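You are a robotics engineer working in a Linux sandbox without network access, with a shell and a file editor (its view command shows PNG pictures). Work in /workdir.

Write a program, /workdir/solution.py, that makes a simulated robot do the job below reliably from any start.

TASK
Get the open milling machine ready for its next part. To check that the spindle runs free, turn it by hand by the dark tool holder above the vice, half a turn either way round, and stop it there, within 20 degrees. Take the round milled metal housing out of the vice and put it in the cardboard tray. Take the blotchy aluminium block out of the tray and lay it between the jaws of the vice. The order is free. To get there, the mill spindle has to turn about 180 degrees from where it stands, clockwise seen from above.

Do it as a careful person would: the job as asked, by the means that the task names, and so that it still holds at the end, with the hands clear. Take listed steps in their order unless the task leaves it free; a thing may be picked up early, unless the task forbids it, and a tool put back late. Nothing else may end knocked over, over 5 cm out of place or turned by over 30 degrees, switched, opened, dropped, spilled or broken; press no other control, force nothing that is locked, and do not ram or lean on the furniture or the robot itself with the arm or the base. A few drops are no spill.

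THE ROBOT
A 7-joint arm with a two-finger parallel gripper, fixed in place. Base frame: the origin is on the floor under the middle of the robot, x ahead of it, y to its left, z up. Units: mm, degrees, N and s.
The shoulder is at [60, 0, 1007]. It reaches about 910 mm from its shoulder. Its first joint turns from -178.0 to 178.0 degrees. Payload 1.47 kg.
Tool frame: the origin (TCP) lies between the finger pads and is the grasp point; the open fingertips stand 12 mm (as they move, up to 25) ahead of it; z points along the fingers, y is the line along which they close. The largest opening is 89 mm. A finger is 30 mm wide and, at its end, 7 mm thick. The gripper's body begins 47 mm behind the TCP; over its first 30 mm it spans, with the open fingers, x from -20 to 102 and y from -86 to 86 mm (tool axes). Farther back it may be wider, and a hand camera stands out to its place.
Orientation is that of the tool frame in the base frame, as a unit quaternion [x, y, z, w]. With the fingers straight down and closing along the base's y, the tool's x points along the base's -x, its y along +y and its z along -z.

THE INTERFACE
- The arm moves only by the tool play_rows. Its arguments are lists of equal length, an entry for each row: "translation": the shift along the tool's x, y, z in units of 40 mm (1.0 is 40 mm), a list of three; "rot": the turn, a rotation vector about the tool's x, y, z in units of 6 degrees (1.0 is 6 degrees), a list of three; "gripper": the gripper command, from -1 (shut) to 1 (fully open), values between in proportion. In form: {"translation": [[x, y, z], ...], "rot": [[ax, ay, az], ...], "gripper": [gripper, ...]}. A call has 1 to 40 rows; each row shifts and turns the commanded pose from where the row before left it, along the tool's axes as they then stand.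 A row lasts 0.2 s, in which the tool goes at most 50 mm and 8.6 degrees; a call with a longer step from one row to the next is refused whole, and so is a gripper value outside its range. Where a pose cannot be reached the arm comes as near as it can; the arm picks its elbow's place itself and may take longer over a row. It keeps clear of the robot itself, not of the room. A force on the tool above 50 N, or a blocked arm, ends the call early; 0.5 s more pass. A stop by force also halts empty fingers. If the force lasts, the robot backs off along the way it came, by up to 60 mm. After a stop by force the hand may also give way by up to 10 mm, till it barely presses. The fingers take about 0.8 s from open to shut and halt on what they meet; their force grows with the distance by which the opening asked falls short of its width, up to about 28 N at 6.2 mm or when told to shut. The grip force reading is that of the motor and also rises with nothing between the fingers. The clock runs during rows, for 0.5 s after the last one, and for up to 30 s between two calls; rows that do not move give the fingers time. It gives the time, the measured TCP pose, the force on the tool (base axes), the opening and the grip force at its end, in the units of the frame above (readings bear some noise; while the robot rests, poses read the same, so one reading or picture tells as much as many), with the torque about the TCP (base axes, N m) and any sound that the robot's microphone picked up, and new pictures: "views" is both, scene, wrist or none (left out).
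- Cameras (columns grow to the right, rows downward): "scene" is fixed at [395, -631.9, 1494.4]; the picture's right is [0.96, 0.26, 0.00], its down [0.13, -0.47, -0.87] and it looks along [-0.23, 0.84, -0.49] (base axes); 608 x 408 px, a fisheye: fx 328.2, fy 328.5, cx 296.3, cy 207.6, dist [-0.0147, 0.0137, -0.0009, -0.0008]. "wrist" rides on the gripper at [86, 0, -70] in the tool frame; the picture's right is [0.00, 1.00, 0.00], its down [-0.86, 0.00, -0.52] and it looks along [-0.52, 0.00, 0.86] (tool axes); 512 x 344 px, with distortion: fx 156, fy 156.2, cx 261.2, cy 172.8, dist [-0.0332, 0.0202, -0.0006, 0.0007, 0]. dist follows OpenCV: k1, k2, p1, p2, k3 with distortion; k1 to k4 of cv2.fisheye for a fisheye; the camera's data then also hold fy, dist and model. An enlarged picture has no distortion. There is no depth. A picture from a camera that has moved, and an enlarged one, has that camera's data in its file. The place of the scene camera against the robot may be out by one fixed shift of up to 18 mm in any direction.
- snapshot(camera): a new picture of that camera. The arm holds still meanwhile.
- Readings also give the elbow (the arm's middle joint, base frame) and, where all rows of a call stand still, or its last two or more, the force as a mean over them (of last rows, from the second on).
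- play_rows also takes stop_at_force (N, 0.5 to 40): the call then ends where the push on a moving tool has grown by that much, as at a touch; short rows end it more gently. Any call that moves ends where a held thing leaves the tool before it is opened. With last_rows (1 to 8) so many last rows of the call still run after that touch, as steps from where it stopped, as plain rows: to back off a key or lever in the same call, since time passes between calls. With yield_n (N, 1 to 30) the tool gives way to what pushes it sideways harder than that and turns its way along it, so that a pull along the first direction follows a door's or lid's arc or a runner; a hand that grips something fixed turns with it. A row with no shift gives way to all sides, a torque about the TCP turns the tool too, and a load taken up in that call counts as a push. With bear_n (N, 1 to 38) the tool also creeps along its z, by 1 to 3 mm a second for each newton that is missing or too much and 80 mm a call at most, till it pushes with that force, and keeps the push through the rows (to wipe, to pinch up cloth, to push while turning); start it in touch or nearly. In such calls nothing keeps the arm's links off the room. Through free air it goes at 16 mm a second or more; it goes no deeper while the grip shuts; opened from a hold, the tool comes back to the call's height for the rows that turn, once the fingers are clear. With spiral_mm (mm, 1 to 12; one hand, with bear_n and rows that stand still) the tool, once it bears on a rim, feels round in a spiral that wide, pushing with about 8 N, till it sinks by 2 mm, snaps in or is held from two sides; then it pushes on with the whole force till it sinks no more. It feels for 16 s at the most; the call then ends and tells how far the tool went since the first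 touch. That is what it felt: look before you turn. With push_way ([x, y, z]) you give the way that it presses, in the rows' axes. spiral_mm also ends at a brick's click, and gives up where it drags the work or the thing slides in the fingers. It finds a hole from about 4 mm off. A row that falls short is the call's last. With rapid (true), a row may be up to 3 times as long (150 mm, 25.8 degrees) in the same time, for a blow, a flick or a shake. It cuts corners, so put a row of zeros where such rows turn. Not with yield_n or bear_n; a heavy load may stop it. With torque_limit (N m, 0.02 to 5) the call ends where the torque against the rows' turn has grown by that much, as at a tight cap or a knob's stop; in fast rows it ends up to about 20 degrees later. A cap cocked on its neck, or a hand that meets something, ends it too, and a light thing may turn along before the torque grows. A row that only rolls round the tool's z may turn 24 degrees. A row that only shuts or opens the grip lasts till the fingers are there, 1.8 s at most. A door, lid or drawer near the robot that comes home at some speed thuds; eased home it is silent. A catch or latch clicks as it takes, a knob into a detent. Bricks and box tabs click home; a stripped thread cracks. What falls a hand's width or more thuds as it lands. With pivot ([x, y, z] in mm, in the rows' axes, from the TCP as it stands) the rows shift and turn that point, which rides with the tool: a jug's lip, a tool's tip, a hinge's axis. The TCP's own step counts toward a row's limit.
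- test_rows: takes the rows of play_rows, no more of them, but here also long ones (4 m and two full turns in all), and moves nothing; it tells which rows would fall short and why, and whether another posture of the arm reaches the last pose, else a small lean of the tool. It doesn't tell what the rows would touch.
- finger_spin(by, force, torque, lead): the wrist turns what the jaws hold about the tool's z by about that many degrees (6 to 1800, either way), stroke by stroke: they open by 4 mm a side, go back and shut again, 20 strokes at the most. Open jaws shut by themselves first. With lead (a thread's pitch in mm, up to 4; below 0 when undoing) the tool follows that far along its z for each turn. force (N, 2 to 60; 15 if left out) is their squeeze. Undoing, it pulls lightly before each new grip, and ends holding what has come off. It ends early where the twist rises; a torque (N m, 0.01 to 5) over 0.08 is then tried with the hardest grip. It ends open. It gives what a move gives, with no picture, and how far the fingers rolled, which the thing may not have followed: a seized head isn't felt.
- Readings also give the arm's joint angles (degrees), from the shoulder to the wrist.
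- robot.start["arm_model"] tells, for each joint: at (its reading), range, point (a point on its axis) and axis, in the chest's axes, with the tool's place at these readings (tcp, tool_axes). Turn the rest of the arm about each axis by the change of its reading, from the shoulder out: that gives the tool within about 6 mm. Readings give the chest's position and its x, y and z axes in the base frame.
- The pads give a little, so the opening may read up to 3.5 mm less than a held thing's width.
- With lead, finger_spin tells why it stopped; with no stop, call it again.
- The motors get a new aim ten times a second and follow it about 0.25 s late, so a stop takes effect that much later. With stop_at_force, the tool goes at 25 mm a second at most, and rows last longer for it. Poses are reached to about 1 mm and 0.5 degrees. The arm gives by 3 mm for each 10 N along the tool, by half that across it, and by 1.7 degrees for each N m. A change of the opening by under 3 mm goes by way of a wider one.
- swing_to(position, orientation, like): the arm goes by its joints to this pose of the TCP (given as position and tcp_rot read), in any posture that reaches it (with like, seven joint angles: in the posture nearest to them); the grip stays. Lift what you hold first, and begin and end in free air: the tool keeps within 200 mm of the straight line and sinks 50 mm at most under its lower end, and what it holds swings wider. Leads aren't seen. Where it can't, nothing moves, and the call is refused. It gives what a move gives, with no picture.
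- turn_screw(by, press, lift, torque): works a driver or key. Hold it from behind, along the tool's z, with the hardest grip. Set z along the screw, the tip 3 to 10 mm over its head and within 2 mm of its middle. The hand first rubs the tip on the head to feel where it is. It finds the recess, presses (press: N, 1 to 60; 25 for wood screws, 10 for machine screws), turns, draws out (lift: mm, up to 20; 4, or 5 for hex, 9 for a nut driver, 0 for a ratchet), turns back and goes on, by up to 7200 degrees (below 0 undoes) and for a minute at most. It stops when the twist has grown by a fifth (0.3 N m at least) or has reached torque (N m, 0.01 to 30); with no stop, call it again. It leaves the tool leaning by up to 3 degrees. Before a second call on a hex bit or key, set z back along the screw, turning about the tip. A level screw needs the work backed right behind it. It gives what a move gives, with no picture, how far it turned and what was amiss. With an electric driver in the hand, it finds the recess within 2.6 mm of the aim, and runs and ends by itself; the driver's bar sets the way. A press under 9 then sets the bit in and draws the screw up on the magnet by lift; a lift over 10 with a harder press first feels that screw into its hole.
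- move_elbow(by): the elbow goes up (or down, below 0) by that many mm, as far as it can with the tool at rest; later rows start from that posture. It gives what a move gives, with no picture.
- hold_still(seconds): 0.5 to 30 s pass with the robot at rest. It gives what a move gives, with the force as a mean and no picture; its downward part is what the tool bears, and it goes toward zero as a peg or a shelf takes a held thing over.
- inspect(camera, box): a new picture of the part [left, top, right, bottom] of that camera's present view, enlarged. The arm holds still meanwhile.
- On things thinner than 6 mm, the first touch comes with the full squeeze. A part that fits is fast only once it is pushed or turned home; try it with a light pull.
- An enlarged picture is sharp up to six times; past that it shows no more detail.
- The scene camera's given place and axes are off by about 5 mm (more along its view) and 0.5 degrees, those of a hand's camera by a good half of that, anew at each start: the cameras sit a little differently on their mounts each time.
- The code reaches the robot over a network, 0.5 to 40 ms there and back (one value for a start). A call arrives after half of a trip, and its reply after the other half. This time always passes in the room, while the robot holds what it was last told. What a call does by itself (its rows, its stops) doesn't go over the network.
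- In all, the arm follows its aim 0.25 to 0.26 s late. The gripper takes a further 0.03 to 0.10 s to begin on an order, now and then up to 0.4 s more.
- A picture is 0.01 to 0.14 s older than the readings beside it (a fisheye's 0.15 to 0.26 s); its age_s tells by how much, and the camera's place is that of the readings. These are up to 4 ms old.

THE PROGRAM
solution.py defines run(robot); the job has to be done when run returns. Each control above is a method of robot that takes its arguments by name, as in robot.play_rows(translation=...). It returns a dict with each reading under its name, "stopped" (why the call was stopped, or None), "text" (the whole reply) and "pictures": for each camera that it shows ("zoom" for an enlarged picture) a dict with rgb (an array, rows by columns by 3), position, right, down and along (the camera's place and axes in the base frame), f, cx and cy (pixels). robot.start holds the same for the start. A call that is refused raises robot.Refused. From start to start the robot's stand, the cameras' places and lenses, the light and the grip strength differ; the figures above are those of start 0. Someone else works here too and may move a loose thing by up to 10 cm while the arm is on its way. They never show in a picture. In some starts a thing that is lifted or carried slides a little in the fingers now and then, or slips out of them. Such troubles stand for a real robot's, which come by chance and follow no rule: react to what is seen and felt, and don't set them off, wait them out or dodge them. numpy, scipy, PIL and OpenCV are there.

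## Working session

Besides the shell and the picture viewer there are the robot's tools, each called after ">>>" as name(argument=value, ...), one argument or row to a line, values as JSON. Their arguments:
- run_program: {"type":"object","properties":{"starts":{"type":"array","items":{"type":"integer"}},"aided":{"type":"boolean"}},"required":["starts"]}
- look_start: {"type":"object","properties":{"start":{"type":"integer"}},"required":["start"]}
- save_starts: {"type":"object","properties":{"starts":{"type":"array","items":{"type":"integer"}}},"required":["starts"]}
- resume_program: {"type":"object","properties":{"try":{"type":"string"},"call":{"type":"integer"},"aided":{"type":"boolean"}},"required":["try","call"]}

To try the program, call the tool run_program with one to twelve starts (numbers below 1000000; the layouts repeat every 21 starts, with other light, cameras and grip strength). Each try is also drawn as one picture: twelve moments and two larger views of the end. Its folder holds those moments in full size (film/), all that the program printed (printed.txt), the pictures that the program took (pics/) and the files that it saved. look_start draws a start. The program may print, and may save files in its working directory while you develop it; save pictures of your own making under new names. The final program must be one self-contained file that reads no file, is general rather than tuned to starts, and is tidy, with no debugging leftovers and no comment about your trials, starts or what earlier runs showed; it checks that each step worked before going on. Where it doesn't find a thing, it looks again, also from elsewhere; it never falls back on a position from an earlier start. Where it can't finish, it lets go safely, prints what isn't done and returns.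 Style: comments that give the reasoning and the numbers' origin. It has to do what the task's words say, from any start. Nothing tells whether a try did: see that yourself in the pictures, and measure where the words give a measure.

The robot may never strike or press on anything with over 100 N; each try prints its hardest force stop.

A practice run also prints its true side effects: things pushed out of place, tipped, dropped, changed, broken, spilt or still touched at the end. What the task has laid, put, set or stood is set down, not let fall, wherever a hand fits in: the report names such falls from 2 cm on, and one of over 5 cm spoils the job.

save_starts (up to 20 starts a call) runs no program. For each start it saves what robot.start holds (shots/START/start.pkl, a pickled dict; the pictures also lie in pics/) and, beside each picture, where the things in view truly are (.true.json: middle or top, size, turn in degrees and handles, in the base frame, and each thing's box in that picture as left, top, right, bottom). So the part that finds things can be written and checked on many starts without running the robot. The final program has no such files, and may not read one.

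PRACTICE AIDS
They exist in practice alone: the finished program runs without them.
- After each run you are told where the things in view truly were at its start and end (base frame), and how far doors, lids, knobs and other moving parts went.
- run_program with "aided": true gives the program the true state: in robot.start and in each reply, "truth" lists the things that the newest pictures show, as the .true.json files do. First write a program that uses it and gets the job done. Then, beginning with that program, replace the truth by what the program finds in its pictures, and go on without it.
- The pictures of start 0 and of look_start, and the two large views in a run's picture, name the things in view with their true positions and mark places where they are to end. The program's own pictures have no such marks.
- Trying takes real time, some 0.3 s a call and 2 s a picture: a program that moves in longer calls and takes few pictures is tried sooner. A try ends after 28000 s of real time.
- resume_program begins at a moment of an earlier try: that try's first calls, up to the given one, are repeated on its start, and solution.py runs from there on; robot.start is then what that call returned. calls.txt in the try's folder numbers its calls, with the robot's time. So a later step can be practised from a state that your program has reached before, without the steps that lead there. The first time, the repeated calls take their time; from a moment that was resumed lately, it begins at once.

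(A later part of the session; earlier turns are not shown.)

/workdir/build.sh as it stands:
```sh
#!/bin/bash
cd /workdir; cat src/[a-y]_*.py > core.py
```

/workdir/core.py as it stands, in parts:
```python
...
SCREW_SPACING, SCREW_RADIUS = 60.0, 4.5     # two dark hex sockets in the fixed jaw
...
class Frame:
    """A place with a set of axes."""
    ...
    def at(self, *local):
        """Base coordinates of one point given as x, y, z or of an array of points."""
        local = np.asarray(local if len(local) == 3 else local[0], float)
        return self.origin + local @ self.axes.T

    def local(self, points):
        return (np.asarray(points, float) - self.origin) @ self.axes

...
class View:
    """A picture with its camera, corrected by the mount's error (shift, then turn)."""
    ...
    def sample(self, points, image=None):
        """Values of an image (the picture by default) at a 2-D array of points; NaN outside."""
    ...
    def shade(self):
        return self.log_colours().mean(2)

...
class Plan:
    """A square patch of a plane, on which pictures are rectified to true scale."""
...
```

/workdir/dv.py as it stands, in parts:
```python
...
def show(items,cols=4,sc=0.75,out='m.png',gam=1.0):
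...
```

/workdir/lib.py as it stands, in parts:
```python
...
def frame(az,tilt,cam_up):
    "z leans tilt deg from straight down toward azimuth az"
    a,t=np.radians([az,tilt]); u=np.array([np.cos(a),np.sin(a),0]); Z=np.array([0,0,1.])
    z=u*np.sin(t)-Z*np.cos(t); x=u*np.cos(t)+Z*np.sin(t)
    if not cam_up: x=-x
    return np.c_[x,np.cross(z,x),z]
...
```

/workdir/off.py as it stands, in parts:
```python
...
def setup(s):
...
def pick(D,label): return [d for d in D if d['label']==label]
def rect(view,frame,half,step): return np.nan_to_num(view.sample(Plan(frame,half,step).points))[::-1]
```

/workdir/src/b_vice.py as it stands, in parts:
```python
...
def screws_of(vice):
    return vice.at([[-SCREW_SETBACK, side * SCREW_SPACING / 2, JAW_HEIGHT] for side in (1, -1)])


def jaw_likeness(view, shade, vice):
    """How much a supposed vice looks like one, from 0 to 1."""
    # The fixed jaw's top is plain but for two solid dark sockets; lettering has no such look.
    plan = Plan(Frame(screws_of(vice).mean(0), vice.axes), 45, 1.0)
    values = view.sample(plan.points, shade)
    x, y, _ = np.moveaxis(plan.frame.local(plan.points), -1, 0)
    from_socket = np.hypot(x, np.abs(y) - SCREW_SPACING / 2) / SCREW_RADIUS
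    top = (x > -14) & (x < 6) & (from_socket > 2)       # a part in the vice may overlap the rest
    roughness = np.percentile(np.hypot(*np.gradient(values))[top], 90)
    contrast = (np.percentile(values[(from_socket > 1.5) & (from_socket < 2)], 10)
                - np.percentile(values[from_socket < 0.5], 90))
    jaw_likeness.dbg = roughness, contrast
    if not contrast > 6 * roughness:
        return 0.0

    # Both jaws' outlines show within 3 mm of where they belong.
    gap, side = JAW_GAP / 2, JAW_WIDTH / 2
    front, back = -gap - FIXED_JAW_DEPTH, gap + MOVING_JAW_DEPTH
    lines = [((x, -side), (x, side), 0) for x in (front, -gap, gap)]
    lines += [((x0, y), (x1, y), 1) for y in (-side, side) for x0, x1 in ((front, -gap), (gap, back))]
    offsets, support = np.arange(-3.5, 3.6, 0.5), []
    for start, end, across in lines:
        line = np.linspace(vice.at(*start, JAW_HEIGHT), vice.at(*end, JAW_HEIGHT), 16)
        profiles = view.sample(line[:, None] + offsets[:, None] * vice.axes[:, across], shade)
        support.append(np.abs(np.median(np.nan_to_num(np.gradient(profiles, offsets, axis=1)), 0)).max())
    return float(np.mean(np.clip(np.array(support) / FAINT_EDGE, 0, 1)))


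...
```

```bash
cd /workdir && cat src/f_job.py
```

```text
# ---------------------------------------------------------------- the job

TRAVEL_HEIGHT = 85.0        # of the TCP over the vice's bed: a part clears the bench's things, the hand the cutter
HALF_TURN = 180.0
# The fingers work the holder between these directions, counted from straight into the machine:
# farther left they meet the coolant nozzle, farther right the wrist runs out of travel.
STROKE_FROM, STROKE_TO = 6.0, -24.0
HOLDER_OPENING = 47.0       # clears the 40 mm nut and still passes the nozzle
# Places (in the vice's frame), directions and leans from which the vice's screws are sighted.
VICE_VIEWS = (((-60, -40, 70), 45, 30), ((-70, 30, 70), -35, 30), ((-40, 0, 50), 0, 60), ((-70, 0, 70), 0, 22))


def attempt(step, times):
    """Run a step until it goes through."""
    for left in reversed(range(times)):
        try:
            return step()
        except Trouble as trouble:
            if not left:
                raise
            print(f"Trying again: {trouble}")


@dataclass
class Grasp:
    pose: Frame
    width: float
    opening: float


class Job:
    def __init__(self, robot):
        self.arm = Arm(robot)
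        self.vice = self.nut = self.tray = self.tray_glimpse = self.last_grasp = None
        self.parts = {}         # where each part was last seen lying
        self.turned = 0.0       # clockwise

    # ---- finding the vice and the tray

    def vantages(self):
        """Stay, then roll the camera round the hand, then do the same from a lower place."""
        arm = self.arm
        for lower in (False, True):
            roll = arm.reading["joint angles"][6]
            if lower:
                arm.swing(arm.bearing(arm.pose.origin), TUCKED, roll)
            yield
            step = -np.copysign(70.0, roll)
            while abs(arm.reading["joint angles"][6] + step) < 165:
                arm.move(Frame(arm.pose.origin, arm.pose.axes @ turn(UP * step)))
                yield

    def survey(self):
        """Get a first sight of the vice and the tray, without leaving the free room near the robot."""
        self.vice = None
        for _ in self.vantages():
            view = self.arm.snapshot()
            patches = cardboard_patches(view, np.mean(WORK_HEIGHTS))
            if patches:
                self.tray_glimpse = patches[0].mean(0)
            for near in [] if self.vice else blue_patches(view)[:3]:
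                found = find_vice(self.arm.zoom(near, 160), near, 200, WORK_HEIGHTS)
                if found:
                    self.vice = found[0]
                    break
            if self.vice and self.tray_glimpse is not None:
                return
        if not self.vice:
            raise Trouble("the vice was not found")

    def measure_vice(self):
        """Sight the vice from five sides, which also tells how the camera sits on the hand."""
        arm, sightings = self.arm, []

        def sight():
            top = self.vice.at(-20, 0, JAW_HEIGHT)
            view = arm.zoom(top, 75)
            found = find_vice(view, top, 110, (top[2] - 50, top[2] + 50))
            if found:
                self.vice = found[0]
                sightings.append((view.picture, found[1]))
            return found

        arm.swing(arm.bearing(arm.pose.origin), TUCKED, arm.reading["joint angles"][6])
        self.get_ready()
        if not sight():
            raise Trouble("the vice was not confirmed from nearer by")
        for place, azimuth, lean in VICE_VIEWS:
            arm.move(Frame(self.vice.at(place), pointing(self.vice.azimuth + azimuth, lean)))
            sight()
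        self.get_ready()
        vice, mount_error, misfit = calibrate(sightings, self.vice)
        print('vice', np.round(vice.origin, 1), round(vice.azimuth, 1), len(sightings), round(misfit, 2))
        if len(sightings) < 4 or misfit > 1.0:
            raise Trouble("the sightings of the vice do not agree")
        self.vice, arm.mount_error = vice, mount_error

    def find_bearings(self):
        self.survey()
        self.measure_vice()

    def get_ready(self):
        self.arm.swing(self.arm.bearing(self.vice.origin), READY)

    def look_at_tray(self):
        """Measure the tray from above, where the whole of it shows; gives the view."""
        arm = self.arm
        if self.tray_glimpse is None:
            raise Trouble("the tray was not found")
        for aside in (0, 0, 60, -60, 0):
            azimuth = self.tray.frame.azimuth if self.tray else arm.bearing(self.tray_glimpse)
            above = Frame.level(self.tray_glimpse, azimuth).at(-90, aside, 0)
            self.travel(Frame(above, pointing(azimuth, LEAN)).at_height(self.travel_height + 60))
            view = arm.snapshot()
            tray = find_tray(view, self.vice.origin[2])
            if tray:
                off_centre = np.linalg.norm((tray.frame.origin - self.tray_glimpse)[:2])
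                self.tray, self.tray_glimpse = tray, tray.frame.origin
                if off_centre < 50:
                    print('tray', np.round(self.vice.local(tray.frame.origin)), round(tray.length))
                    return view
            elif patches := cardboard_patches(view, self.vice.origin[2]):
                self.tray_glimpse = patches[0].mean(0)
        raise Trouble("the tray could not be measured")

    # ---- the spindle

    def sight_spindle(self, near, half):
        return sight_cutter(self.arm.zoom(near - UP * 20, half), near)

    def holder_pose(self, azimuth, standoff):
        """The fingers point 20 degrees upward at the nut, so that the camera stays clear of the spindle's nose."""
        return Frame(self.nut - pointing(azimuth, 110)[:, 2] * standoff, pointing(azimuth, 110))

    def rising_poses(self, point):
        """The way up to a point over the vice, in the arm's own plane so that the wrist does not flip."""
        bearing = self.arm.bearing(point)
        return [Frame(point - heading(bearing) * back - UP * down, pointing(bearing, lean))
                for back, down, lean in ((110, 110, 65), (80, 40, 95))]

    def find_holder(self):
        """Look for the cutter over the vice, then fix its axis from both ends of the stroke."""
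        for height in (325, 265, 205):
            near = self.vice.at(0, 0, height)
            self.arm.move(*self.rising_poses(near))
            sightings = [self.sight_spindle(near, 70)]
            if sightings[0]:
                break
        else:
            raise Trouble("the cutter was not found")
        self.nut = nut_centre(sightings, near)
        self.arm.move(self.holder_pose(self.arm.bearing(near), 50))
        for direction in (STROKE_TO, STROKE_FROM):
            self.arm.move(self.holder_pose(self.vice.azimuth + direction, 50))
            sightings.append(self.sight_spindle(self.nut, 45))
            if not sightings[-1]:
                raise Trouble("the cutter was lost from view")
            self.nut = nut_centre(sightings, near)
        print('nut', np.round(self.vice.local(self.nut), 1))

    def swing_round_nut(self, angle):
        """Turn the hand about the spindle's axis; gives how far it really went."""
        start, count = self.arm.pose, int(abs(angle) / 3.9) + 1
        self.arm.move(*(start.swung(self.nut, angle * (i + 1) / count) for i in range(count)))
        return wrap(azimuth_of(self.arm.pose.axes[:, 1]) - azimuth_of(start.axes[:, 1]))

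    def work_holder(self):
        """Turn the nut stroke by stroke.  The hand's own turn is the measure, the flutes are the check."""
        arm, start = self.arm, self.holder_pose(self.vice.azimuth + STROKE_FROM, 14)
        if arm.move(start, touch=10):
            raise Trouble("the fingers touched something beside the tool holder")
        before, seen = self.sight_spindle(self.nut, 35), self.turned
        for _ in range(12):
            if HALF_TURN - self.turned < 4:
                print(f"The spindle has turned {self.turned:.0f} degrees.", round(seen))
                return
            if abs(arm.grip(0) - 2 * NUT_RADIUS) > 4:
                raise Trouble("the fingers did not close on the tool holder")
            stroke = -self.swing_round_nut(-min(STROKE_FROM - STROKE_TO, HALF_TURN - self.turned))
            self.turned += stroke
            arm.grip(HOLDER_OPENING)
            self.swing_round_nut(stroke)
            after = self.sight_spindle(self.nut, 35)
            seen += wrap(before.turn - after.turn, 360 / FLUTES) if before and after else stroke
            before = after
            if self.turned - seen > 22:     # the flutes are good to 15 degrees: the fingers have slid
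                self.turned = seen
        raise Trouble("the spindle does not follow the hand")

    def turn_spindle(self):
        arm = self.arm
        arm.grip(HOLDER_OPENING)
        self.nut = None
        try:
            self.find_holder()
            self.work_holder()
        finally:
            arm.grip(HOLDER_OPENING)
            if self.nut is not None:
                arm.move(self.holder_pose(azimuth_of(arm.pose.axes[:, 2]), 50),
                         self.holder_pose(arm.bearing(self.nut), 50), *self.rising_poses(self.nut)[::-1])
            self.get_ready()

    # ---- getting about

    @property
    def travel_height(self):
        return self.vice.origin[2] + TRAVEL_HEIGHT

    def travel(self, goal):
        """Go to a pose by way of the travel height."""
        arm = self.arm
        start, end = arm.pose.at_height(self.travel_height), goal.at_height(self.travel_height)
        if np.linalg.norm(start.origin - end.origin) < 20 and arm.pose.origin[2] > self.travel_height - 5:
            arm.move(goal)
            return
        sweep = wrap(arm.bearing(end.origin) - arm.bearing(start.origin))
        rotation, count, path = turn_between(start.axes, end.axes), int(abs(sweep) / 12) + 1, [start]
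        for t in np.arange(1, count + 1) / count:
            # The chord runs too near the shoulder and the arc about it too near the machine's door.
            chord = (1 - t) * start.origin + t * end.origin
            curve = ((1 - t) * start.swung(arm.shoulder, t * sweep).origin
                     + t * end.swung(arm.shoulder, (t - 1) * sweep).origin)
            path.append(Frame(0.4 * chord + 0.6 * curve, start.axes @ turn(t * rotation)))
        arm.move(*path, goal, speed=150.0 if arm.carrying else 200.0)

    def obstacles(self, but=None):
        """What the hand must keep off, as a frame and two opposite corners for each box."""
        gap, side = JAW_GAP / 2, JAW_WIDTH / 2
        boxes = [(self.vice, (-gap - FIXED_JAW_DEPTH, -side, 0), (-gap, side, JAW_HEIGHT)),
                 (self.vice, (gap, -side, 0), (gap + MOVING_JAW_DEPTH, side, JAW_HEIGHT)),
                 (self.vice, (-75, -side, -70), (150, side, 0)),        # its body and screw
                 (self.vice, (-40, -78, -70), (55, 78, -45))]           # its clamps
        if self.nut is not None:
            spindle = Frame(self.nut, self.vice.axes)
            boxes += [(spindle, (-8, -8, -58), (8, 8, 0)), (spindle, (-30, -30, -15), (30, 30, 150))]
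        if self.tray:
            x, y, floor = self.tray.length / 2, TRAY_WIDTH / 2, self.tray.frame
            boxes += [(floor, (-x, -y, -20), (x, y, 0)),
                      (floor, (-x, y, 0), (x, y + 40, TRAY_DEPTH)), (floor, (-x, -y - 40, 0), (x, -y, TRAY_DEPTH)),
                      (floor, (x, -y, 0), (x + 40, y, TRAY_DEPTH)), (floor, (-x - 40, -y, 0), (-x, y, TRAY_DEPTH))]
        for part in (HOUSING, BLOCK):
            if part is not but and part.name in self.parts:
                outline = part.edges[:, :3]
                boxes.append((self.parts[part.name], outline.min(0) - UP * part.height, outline.max(0)))
        return boxes

    def clearance(self, pose, shape, but=None):
        points = pose.at(shape)
        gaps = [np.maximum(0, np.maximum(low - frame.local(points), frame.local(points) - high))
                for frame, low, high in self.obstacles(but)]
        return np.linalg.norm(gaps, axis=-1).min()

    # ---- finding and taking a part

    def look_down_on(self, point):
        """Bring the camera over a point, or as near to that as the spindle and the arm's reach allow."""
        bearing = self.arm.bearing(point)
        pose = Frame(point - heading(bearing) * CAMERA_AHEAD, pointing(bearing, LEAN)).at_height(self.travel_height)
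        for back in range(0, 200, 20):
            nearer = pose.moved(-heading(bearing) * back)
            if self.arm.reaches(nearer) and self.clearance(nearer, hand_shape(FULL_OPENING)) > 15:
                self.travel(nearer)
                return True
        return False

    def search(self, part, point):
        """Find a part at or about a point, looking from several places."""
        self.parts.pop(part.name, None)
        if self.tray and self.tray.holds(point):
            # Only the tray's own floor is searched: blocks of the same kind are stacked beside it.
            self.look_at_tray()
            floor, last = self.tray.frame, self.tray.length / 2 - 80
            places = [floor.at(np.clip(floor.local(point)[0] + along, -last, last), 0, 0)
                      for along in (0, -100, 100, -200, 200, 50, -50)]
            heights = floor.origin[2] + part.height + np.array([-10, 30])
        else:
            bed = Frame(point, self.vice.axes).at_height(self.vice.origin[2])
            places = [bed.at(x, y, 0) for x, y in ((0, 0), (0, -90), (0, 90), (-90, 0), (90, 0), (-30, -30))]
            heights = bed.origin[2] + part.height + np.array([-80, 25])     # from the table to the jaws' tops
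        for place in places:
            if not self.look_down_on(place):
                continue
            top = place + UP * part.height
            found = (find_part(self.arm.zoom(top, 75), part, top, 35, (top[2] - 10, top[2] + 15))
                     or find_part(self.arm.zoom(top, 135), part, top, 100, heights))
            if found:
                self.parts[part.name] = found
                print('found', part.name, np.round(self.vice.local(found.origin), 1), round(found.azimuth - self.vice.azimuth), round(find_part.score, 2))
                return found
        raise Trouble(f"the {part.name} was not found")

    def grasps(self, part, frame):
        """Ways of taking a part, each with a cost; the fingertips end 3.5 mm over what it lies on."""
        bearing = self.arm.bearing(frame.origin)
        for azimuth in frame.azimuth + np.arange(0, 360, part.grip_step):
            approach, axes = Frame.level(frame.origin, azimuth), pointing(azimuth, LEAN)
            along, across, _ = approach.local(frame.at(part.edges[:, :3])).T
            across = across[np.abs(along) < 22]                 # what comes between the fingers
            width, middle = np.ptp(across), (across.min() + across.max()) / 2
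            cost = abs(wrap(azimuth - bearing)) + 5 * abs(width - part.grip_width)
            if abs(wrap(azimuth - bearing)) > 85:
                continue
            for lift, ahead, margin in product((0, 2, 4, 7), (0, 6, -6, 12), (9.0, 4.5)):
                # The pads bear 3 mm ahead of the TCP; the lowest corner of a finger sets the height.
                corner = axes @ [-15, 0, finger_reach(width)]
                place = approach.at(ahead - 3, middle, 3.5 + lift - part.height - corner[2])
                yield (cost + 10 * lift + 6 * abs(ahead) + 8 * (9 - margin),
                       Grasp(Frame(place, axes), width, min(width + 2 * margin, FULL_OPENING)))

    def plan_grasp(self, part, frame):
        for _, grasp in sorted(self.grasps(part, frame), key=lambda item: item[0]):
            shape = np.vstack([hand_shape(grasp.opening), hand_shape(grasp.width)])
            if self.arm.reaches(grasp.pose) and self.clearance(grasp.pose, shape, but=part) > 2.0:
                return grasp
        raise Trouble(f"the fingers have no room round the {part.name}")

    def pick(self, part, frame):
        arm, grasp = self.arm, self.plan_grasp(part, frame)
        arm.opening = grasp.opening
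        self.travel(grasp.pose.moved(UP * 40))
        # A last look from close by: it is sharper, and shows if the part has been moved meanwhile.
        again = find_part(arm.zoom(frame.origin, 55), part, frame.origin, 12, frame.origin[2] + np.array([-10, 10]))
        if not again:
            raise Trouble(f"the {part.name} is no longer where it was seen")
        grasp = self.plan_grasp(part, again)
        arm.opening = grasp.opening
        arm.move(grasp.pose.moved(UP * 25))
        if arm.move(grasp.pose, touch=8) and arm.pose.origin[2] > grasp.pose.origin[2] + 5:
            raise Trouble(f"the fingers touched something on their way to the {part.name}")
        if not part.grip_width - 15 < arm.grip(0) < grasp.width + 4:
            raise Trouble(f"the fingers did not close on the {part.name}")
        print('grasp', np.round(self.vice.local(arm.pose.origin), 1), round(azimuth_of(arm.pose.axes[:, 0]) - self.vice.azimuth), round(grasp.width), arm.width, round(find_part.score, 2))
        self.last_grasp, arm.carrying = Grasp(arm.pose, arm.width, grasp.opening), True
        self.in_hand = Frame(arm.pose.local(again.origin), arm.pose.axes.T @ again.axes)
        del self.parts[part.name]
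        arm.move(arm.pose.moved(UP * 30), speed=50.0)
        arm.move(arm.pose.at_height(self.travel_height), speed=100.0)

    # ---- setting a part down

    def lower(self, pose):
        """Bring the part down gently on to where it should rest; gives how much higher it was stopped."""
        self.travel(pose.moved(UP * 25))
        if not self.arm.move(pose.moved(-UP * 15), speed=15.0, touch=4):
            raise Trouble("nothing was felt under the part")
        return self.arm.pose.origin[2] - pose.origin[2]

    def release(self):
        self.arm.grip(min(self.arm.width + 16, FULL_OPENING))
        self.arm.move(self.arm.pose.moved(UP * 30), speed=100.0)

    def resting_pose(self, part, place, axes):
        """The tool's pose at which the part's middle is over a place and its lowest edge at that height."""
        underside = self.in_hand.at(np.vstack([[0, 0, 0], part.edges[:, :3] * [1, 1, 0]]) - UP * part.height) @ axes.T
        return Frame(place - [*underside[0, :2], underside[:, 2].min()], axes)

    def put_in_tray(self, part):
        spot = free_spot(self.look_at_tray(), self.tray)
        if spot is None:
            raise Trouble("there is no free place in the tray")
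        early = self.lower(self.resting_pose(part, spot, pointing(self.tray.frame.azimuth, LEAN)))
        print('tray touch', round(early, 1))
        self.release()

    def measure_in_hand(self, part):
        """See how the part sits in the fingers now, over the dark table: the jaws' glare would hide its edges."""
        arm, axes = self.arm, pointing(self.vice.azimuth, LEAN)
        for x, y in ((-10, -110), (-50, -140), (-10, 110)):
            self.travel(Frame(self.vice.at(x, y, TRAVEL_HEIGHT), axes))
            top = arm.pose.at(self.in_hand.origin)
            found = find_part(arm.zoom(top, 55), part, top, 22, top[2] + np.array([-18, 8]))
            print('in hand', found and np.round(self.vice.local(found.origin) - self.vice.local(top), 1), round(find_part.score, 2))
            if found:
                self.in_hand = Frame(arm.pose.local(found.origin), arm.pose.axes.T @ found.axes)
                return

    def put_in_vice(self, part):
        def lay():
            self.measure_in_hand(part)
            # Square the part to the jaws and level it, as far as the hand can lean under the spindle.
            held = Frame(np.zeros(3), pointing(self.vice.azimuth, LEAN) @ self.in_hand.axes)
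            skew = wrap(held.azimuth - self.vice.azimuth, 90)
            pitch = np.degrees(np.arcsin(held.axes[:, 2] @ self.vice.axes[:, 0]))
            axes = pointing(self.vice.azimuth - skew, LEAN + np.clip(pitch, -5, 15))
            early = self.lower(self.resting_pose(part, self.vice.origin, axes))
            print('vice touch', round(early, 1), round(skew, 1), round(pitch, 1))
            if early > 0.6 * JAW_HEIGHT:
                raise Trouble(f"the {part.name} came down on a jaw")

        for left in (2, 1, 0):
            try:
                lay()
                break
            except Trouble:
                if not (left and self.arm.carrying):
                    raise
        self.release()

    def lies_in_tray(self, part, frame):
        return self.tray.holds(frame.origin) and self.tray.frame.local(frame.origin)[2] < part.height + 10

    def lies_in_vice(self, part, frame):
        along, across, _ = self.vice.local(frame.at(part.edges[:, :3])).T
        return (np.abs(along).max() < JAW_GAP / 2 + 2 and np.abs(across).max() < JAW_WIDTH / 2 + 2
                and abs(self.vice.local(frame.origin)[2] - part.height) < 0.5 * JAW_HEIGHT)

    def let_go(self):
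        """Empty the hand and lift it clear; a part is set down where it was taken up."""
        arm = self.arm
        if arm.carrying:
            try:
                self.lower(self.last_grasp.pose)
            except Slipped:
                pass
        if arm.width > 10:
            self.release()
        arm.move(arm.pose.at_height(max(self.travel_height, arm.pose.origin[2])), speed=100.0)
        arm.grip(FULL_OPENING)

    def transfer(self, part, point, put, in_place):
        """Find a part, move it, and look that it lies right; after a mishap, start from where it then is."""
        set_down = False
        for _ in range(8):
            self.arm.opening = FULL_OPENING
            frame = self.search(part, point)
            if set_down and in_place(part, frame):
                return
            point, set_down = frame.origin, False
            try:
                self.pick(part, frame)
                put(part)
                point, set_down = self.arm.pose.origin, True
            except Trouble as trouble:
                print(f"Trying again: {trouble}")
                if isinstance(trouble, Slipped):
                    point = self.arm.pose.origin
                self.let_go()
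        raise Trouble(f"the {part.name} could not be moved")

    def swap_parts(self):
        self.transfer(HOUSING, self.vice.origin, self.put_in_tray, self.lies_in_tray)
        self.to_do.remove("housing")
        self.transfer(BLOCK, self.tray.frame.origin, self.put_in_vice, self.lies_in_vice)
        self.to_do.remove("block")


def run(robot):
    job = Job(robot)
    job.to_do = ["spindle", "housing", "block"]
    attempt(job.find_bearings, 3)
    attempt(job.turn_spindle, 3)
    job.swap_parts()
    job.get_ready()
    print('done', job.arm.reading['time'])
```

```bash
cd /workdir && cat off.py dv.py geo.py mont.py t16.py; ls; ls runs | tail -30
```

```text
from core import *
from dv import *
import geo,os,time
np.set_printoptions(precision=1,suppress=True,linewidth=200)
RUNS=(3,4,5,7,11,19,14,82)
def setup(s):
    f=f'/tmp/cal{s}.pkl'; D=data(s); o,M=geo.vice_of(s)
    if not os.path.exists(f):
        S=[]
        for d in D:
            if d['label']=='cal':
                r=find_vice(View(d['pic']),o+[0,0,940],110,(900,980))
                if r: S.append((d['pic'],r[1])); v=r[0]
        v,e,r=calibrate(S,v); pickle.dump((v.origin,v.azimuth,e),open(f,'wb'))
    p,az,e=pickle.load(open(f,'rb'))
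    return D,Frame.level(p,az),e,Frame(o,M)
def pick(D,label): return [d for d in D if d['label']==label]
def rect(view,frame,half,step): return np.nan_to_num(view.sample(Plan(frame,half,step).points))[::-1]
import sys,pickle,numpy as np
from PIL import Image,ImageDraw
def show(items,cols=4,sc=0.75,out='m.png',gam=1.0):
    ims=[]
    for t,a in items:
        a=np.asarray(a)
        if a.dtype!=np.uint8: a=np.clip(a,0,255).astype('uint8')
        if gam!=1: a=(255*(a/255.)**gam).astype('uint8')
        i=Image.fromarray(a).convert('RGB'); i=i.resize((int(i.width*sc),int(i.height*sc)),Image.LANCZOS); ImageDraw.Draw(i).text((3,2),str(t),fill=(255,255,0)); ims.append(i)
    w=max(i.width for i in ims);h=max(i.height for i in ims)
    M=Image.new('RGB',(w*min(cols,len(ims)),h*((len(ims)+cols-1)//cols)))
    for k,i in enumerate(ims): M.paste(i,(k%cols*w,k//cols*h))
    M.save(out)
def data(s,run='013'): return pickle.load(open(f'runs/{run}_start{s}/data.pkl','rb'))
from lib import *
import json,glob
from PIL import Image,ImageDraw
def vice_of(s):
    for c in ('wrist','scene'):
        for t in json.load(open(f'shots/{s}/pics/000_{c}.true.json'))['things']:
            if t['name']=='machine vice': 
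                a=np.radians(t['yaw']+180); return np.array([t['top'][0],t['top'][1],0.]),Rot.from_rotvec([0,0,a]).as_matrix()
def load(f,s=None):
    c=json.load(open(f[:-4]+'.json')); c['rgb']=np.array(Image.open(f).convert('RGB'))
    if s is not None:
        o,R=vice_of(s)
        c['position']=R.T@(np.array(c['position'])-o)
        for k in('right','down','along'): c[k]=R.T@np.array(c[k])
    return c
def tri(obs):
    A=np.zeros((3,3));b=np.zeros(3);L=[]
    for c,uv in obs:
        d=rays(c,[uv])[0];M=np.eye(3)-np.outer(d,d);A+=M;b+=M@np.array(c['position']);L.append((M,np.array(c['position'])))
    P=np.linalg.solve(A,b); return np.round(P,1),[round(float(np.linalg.norm(M@(P-p))),1) for M,p in L]
def hit(c,uv,ax,val):
    d=rays(c,uv);p=np.array(c['position']); return p+d*((val-p[ax])/d[:,ax])[:,None]
def ortho(c,o,ex,ey,w,h):
    X,Y=np.meshgrid(np.arange(w),np.arange(h)); P=np.array(o,float)+X.reshape(-1,1)*np.array(ex,float)+Y.reshape(-1,1)*np.array(ey,float)
    uv=project(c,P); d=(P-c['position']); ok=(d@np.array(c['along']))/np.linalg.norm(d,axis=1)>0.35; uv[~ok]=-10
    return cv2.remap(c['rgb'],uv.reshape(h,w,2).astype('float32'),None,cv2.INTER_CUBIC)
def grid(f,out,sc=2,gam=0.7,step=50):
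    im=Image.open(f).convert('RGB'); im=Image.fromarray((255*(np.array(im)/255.)**gam).astype('uint8')).resize((im.width*sc,im.height*sc),Image.LANCZOS)
    d=ImageDraw.Draw(im)
    for x in range(0,im.width//sc,step):
        for y in range(0,im.height//sc,step):
            d.ellipse([x*sc-1,y*sc-1,x*sc+2,y*sc+2],fill=(255,0,255))
            if x==0 or y==0: d.text((x*sc+3,y*sc),str(x+y),fill=(255,255,0))
    im.save(out)
import sys
from PIL import Image,ImageDraw
import numpy as np
args=sys.argv[1:]; cols=3; gam=1.0; sc=1
while args[0].startswith('-'):
    a=args.pop(0)
    if a[1]=='c': cols=int(a[2:])
    if a[1]=='g': gam=float(a[2:])
    if a[1]=='s': sc=float(a[2:])
ims=[Image.open(f).convert('RGB') for f in args]
ims=[i.resize((int(i.width*sc),int(i.height*sc)),Image.LANCZOS) for i in ims]
w=max(i.width for i in ims);h=max(i.height for i in ims)
M=Image.new('RGB',(w*min(cols,len(ims)),h*((len(ims)+cols-1)//cols)))
for k,(f,i) in enumerate(zip(args,ims)):
    i=Image.fromarray((255*(np.array(i)/255.)**gam).astype('uint8'))
    ImageDraw.Draw(i).text((4,3),f.replace('runs/','').replace('pics/','')[-40:],fill=(255,255,0)); M.paste(i,(k%cols*w,k//cols*h))
M.save('m.png')
from off import *
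import glob
def one(V,n,h,hr):
    find_vice.dbg=(0,0); r=find_vice(V,n,h,hr); return r,'%.2f(%.3f,%.2f)'%(find_vice.score,*find_vice.dbg)
for s in (19,82):
  out=[]
  for f in sorted(glob.glob(f'runs/015_start{s}/pics/*zoom.png')):
    V=View(geo.load(f)); n=V.on_level(V.ray((256,172)),940)
    r,t=one(V,n,200,WORK_HEIGHTS)
    if r: out.append(f[-12:-9]+':'+t)
  print('neg',s,out)
for s in RUNS:
    D=data(s); o,M=geo.vice_of(s); out=[]
    for d in D:
        if d['label'] in('far','cal'):
            r,t=one(View(d['pic']),o+[0,0,940],200 if d['label']=='far' else 110,WORK_HEIGHTS); out.append(t+('' if r and np.linalg.norm(r[0].origin-o-[0,0,930])<15 else 'X'))
        elif d['label'] in ('carry','block','housing in tray'):
            V=View(d['pic']); r,t=one(V,V.on_level(V.ray((256,172)),940),200,WORK_HEIGHTS)
            if r and np.linalg.norm(r[0].origin-o-[0,0,930])>15: out.append('FALSE'+t)
    print(s,*out)
build.sh
cell.py
core.py
dv.py
e1.py
e2.py
e3.py
e4.py
e5.py
e6.py
geo.py
kin.py
lib.py
m.png
m_scene0.png
m_scene1.png
m_wrist0.png
m_wrist1.png
mk.sh
mont.py
off.py
pics
runs
shots
solution.py
src
start0
summ.py
summ2.py
t1.py
t10.py
t11.py
t12.py
t13.py
t14.py
t15.py
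t16.py
t2.py
t3.py
t4.py
t5.py
t6.py
t7.py
t8.py
t9.py
v1.py
v2.py
v3.py
002_start1
004_start0
007_start2
008_start2
009_start2
010_start2
011_start1
012_start0
013_start11
013_start14
013_start19
013_start3
013_start4
013_start5
013_start7
013_start82
014_start0
015_start19
015_start22
015_start40
015_start5
015_start7
015_start82
```

```bash
cd /workdir && python - <<'E'
import re
p='src/b_vice.py'; s=open(p).read()
old=s[s.index("    plan = Plan(Frame(screws_of(vice).mean(0), vice.axes), 45, 1.0)"):s.index("    # Both jaws' outlines")]
new='''    plan = Plan(Frame(screws_of(vice).mean(0), vice.axes), 45, 0.5)
    values = cv2.GaussianBlur(view.sample(plan.points, shade), (0, 0), 1.2 / plan.step)
    x, y, _ = np.moveaxis(plan.frame.local(plan.points), -1, 0)
    from_socket = np.hypot(x, np.abs(y) - SCREW_SPACING / 2) / SCREW_RADIUS
    top = (x > -13) & (x < 6) & (from_socket > 2)       # a part in the vice may overlap the rest
    roughness = np.percentile(np.hypot(*np.gradient(values, plan.step))[top], 80)
    contrast = (np.percentile(values[(from_socket > 1.5) & (from_socket < 2)], 20)
                - np.percentile(values[from_socket < 0.5], 80))
    jaw_likeness.dbg = roughness, contrast
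    if not contrast > RATIO * roughness:
        return 0.0

'''
s=s.replace(old,new).replace("def jaw_likeness","RATIO = 3\ndef jaw_likeness")
open(p,'w').write(s)
E
./build.sh; sed -i "s/'%.2f(%.3f,%.2f)'%(find_vice.score,\*find_vice.dbg)/'%.2f(%.0f)'%(find_vice.score,find_vice.dbg[1]\/max(1e-6,find_vice.dbg[0]))/" t16.py; python t16.py
```

```text
neg 19 ['037:0.44(5)']
neg 82 ['013:0.73(27)', '019:0.46(8)']
3 1.00(57) 1.00(23) 0.57(7)X 0.86(8) 1.00(12) 0.71(18) FALSE0.59(5) FALSE0.68(4) FALSE0.50(4) FALSE0.56(3) FALSE0.64(6) FALSE0.48(3)
4 1.00(15) 0.86(7) 0.86(7) 0.68(7)X 1.00(7) 0.71(11) FALSE0.52(3) FALSE0.58(3) FALSE0.37(39) FALSE0.77(3)
5 1.00(38) 0.86(37) 0.86(38) 0.86(43) 1.00(13) 0.71(18) FALSE0.58(5) FALSE0.59(3) FALSE0.31(4) FALSE0.32(3) FALSE0.45(3) FALSE0.40(3)
7 1.00(37) 1.00(26) 0.48(3)X 0.51(6)X 1.00(16) 0.71(19) FALSE0.40(6) FALSE0.70(5) FALSE0.50(4) FALSE0.40(6) FALSE0.52(3) FALSE0.56(3)
11 1.00(44) 1.00(33) 0.47(5)X 0.56(6)X 1.00(16) 0.71(19) FALSE0.49(4) FALSE0.56(3) FALSE0.32(18) FALSE0.34(5) FALSE0.51(3)
19 0.30(0)X 0.86(21) 0.86(13) 0.86(8) 1.00(10) 0.71(15) FALSE0.55(3) FALSE0.35(18) FALSE0.34(7)
14 1.00(46) 1.00(35) 0.86(17) 0.62(5)X 1.00(17) 0.71(17) FALSE0.60(3) FALSE0.55(4) FALSE0.37(7) FALSE0.32(6) FALSE0.31(3)
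82 0.30(0)X 0.86(24) 0.86(15) 0.57(5)X 1.00(23) 0.71(14) FALSE0.49(5) FALSE0.32(21) FALSE0.34(3) FALSE0.36(20) FALSE0.40(5)
```

```bash
cd /workdir && cat > t17.py <<'E'
from off import *
items=[]
for s in (3,7,11,14):
    D,v,e,T=setup(s)
    for d in pick(D,'cal')[:4]:
        V=View(d['pic'],e); sc=jaw_likeness(V,V.shade(),v)
        r,c=jaw_likeness.dbg
        items.append((f'{s} {sc:.2f} r{r:.3f} c{c:.2f}',rect(V,Frame(v.at(-20,0,10),v.axes),90,0.6)))
show(items,4,1.0)
E
python t17.py
```

```text
(no output)
```

View /workdir/m.png

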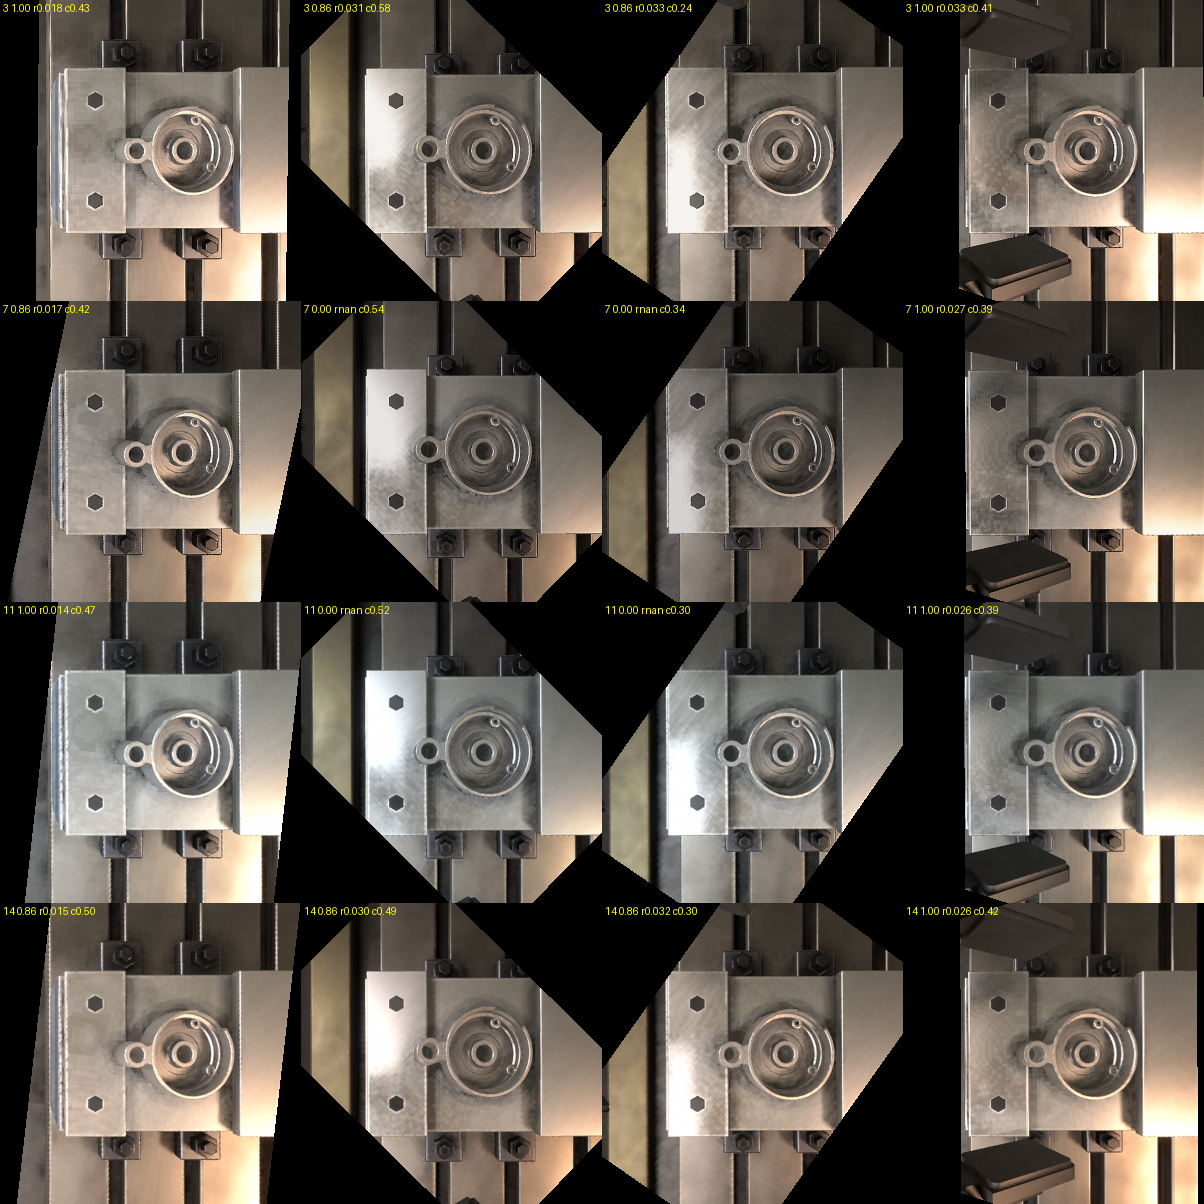

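```bash
cd /workdir && python - <<'E'
p='src/b_vice.py'; s=open(p).read()
s=s.replace("roughness = np.percentile(np.hypot(*np.gradient(values, plan.step))[top], 80)","roughness = np.percentile(np.nan_to_num(np.hypot(*np.gradient(values, plan.step))[top]), 80)")
s=s.replace("RATIO = 3","RATIO = 5")
open(p,'w').write(s)
E
./build.sh; python t16.py; python mont.py -c3 -s0.8 runs/015_start82/pics/013_zoom.png runs/015_start82/pics/019_zoom.png runs/015_start19/pics/037_zoom.png
```

```text
neg 19 ['037:0.44(5)']
neg 82 ['013:0.73(27)', '019:0.46(8)']
3 1.00(57) 1.00(23) 0.86(20) 0.86(8) 1.00(12) 0.71(18) FALSE0.59(5) FALSE0.33(6) FALSE0.35(6) FALSE0.64(6) FALSE0.41(5)
4 1.00(15) 0.86(7) 0.86(7) 0.68(7)X 1.00(7) 0.71(11) FALSE0.36(7) FALSE0.33(36) FALSE0.37(39)
5 1.00(38) 0.86(37) 0.86(38) 0.86(43) 1.00(13) 0.71(18) FALSE0.43(5) FALSE0.33(5)
7 1.00(37) 1.00(26) 0.86(23) 0.86(10) 1.00(16) 0.71(19) FALSE0.40(6) FALSE0.34(21) FALSE0.40(6)
11 1.00(44) 1.00(33) 0.86(19) 0.86(10) 1.00(16) 0.71(19) FALSE0.44(6) FALSE0.32(18) FALSE0.32(18)
19 0.30(0)X 0.86(21) 0.86(13) 0.86(8) 1.00(10) 0.71(15) FALSE0.34(5) FALSE0.35(18) FALSE0.34(7)
14 1.00(46) 1.00(35) 0.86(17) 0.86(10) 1.00(17) 0.71(17) FALSE0.31(8) FALSE0.30(19) FALSE0.37(7) FALSE0.32(6) FALSE0.31(7)
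82 0.30(0)X 0.86(24) 0.86(15) 0.86(8) 1.00(23) 0.71(14) FALSE0.32(21) FALSE0.36(20) FALSE0.40(5)
```

View /workdir/m.png

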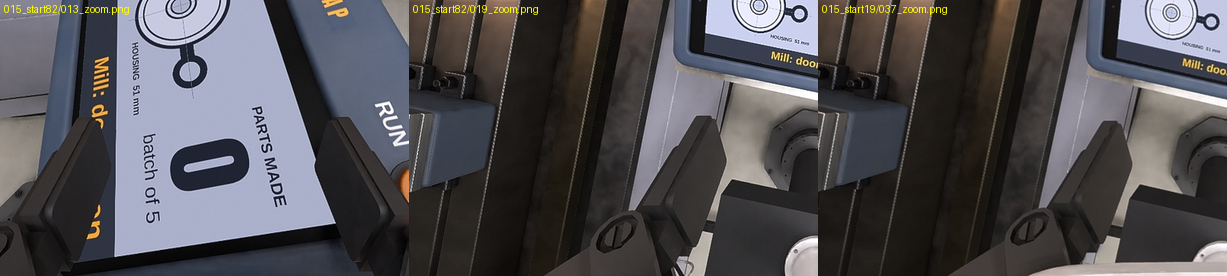

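```bash
cd /workdir && cat > t17.py <<'E'
from off import *
items=[]
for s in (4,19):
    D,v,e,T=setup(s)
    for d in pick(D,'far')[:1]+pick(D,'cal')[:3]:
        V=View(d['pic'],e); sc=jaw_likeness(V,V.shade(),v)
        r,c=jaw_likeness.dbg
        items.append((f'{s} {sc:.2f} r{r:.3f} c{c:.2f}',rect(V,Frame(v.at(-20,0,10),v.axes),90,0.6)))
show(items,4,1.0)
E
python t17.py
```

```text
(no output)
```

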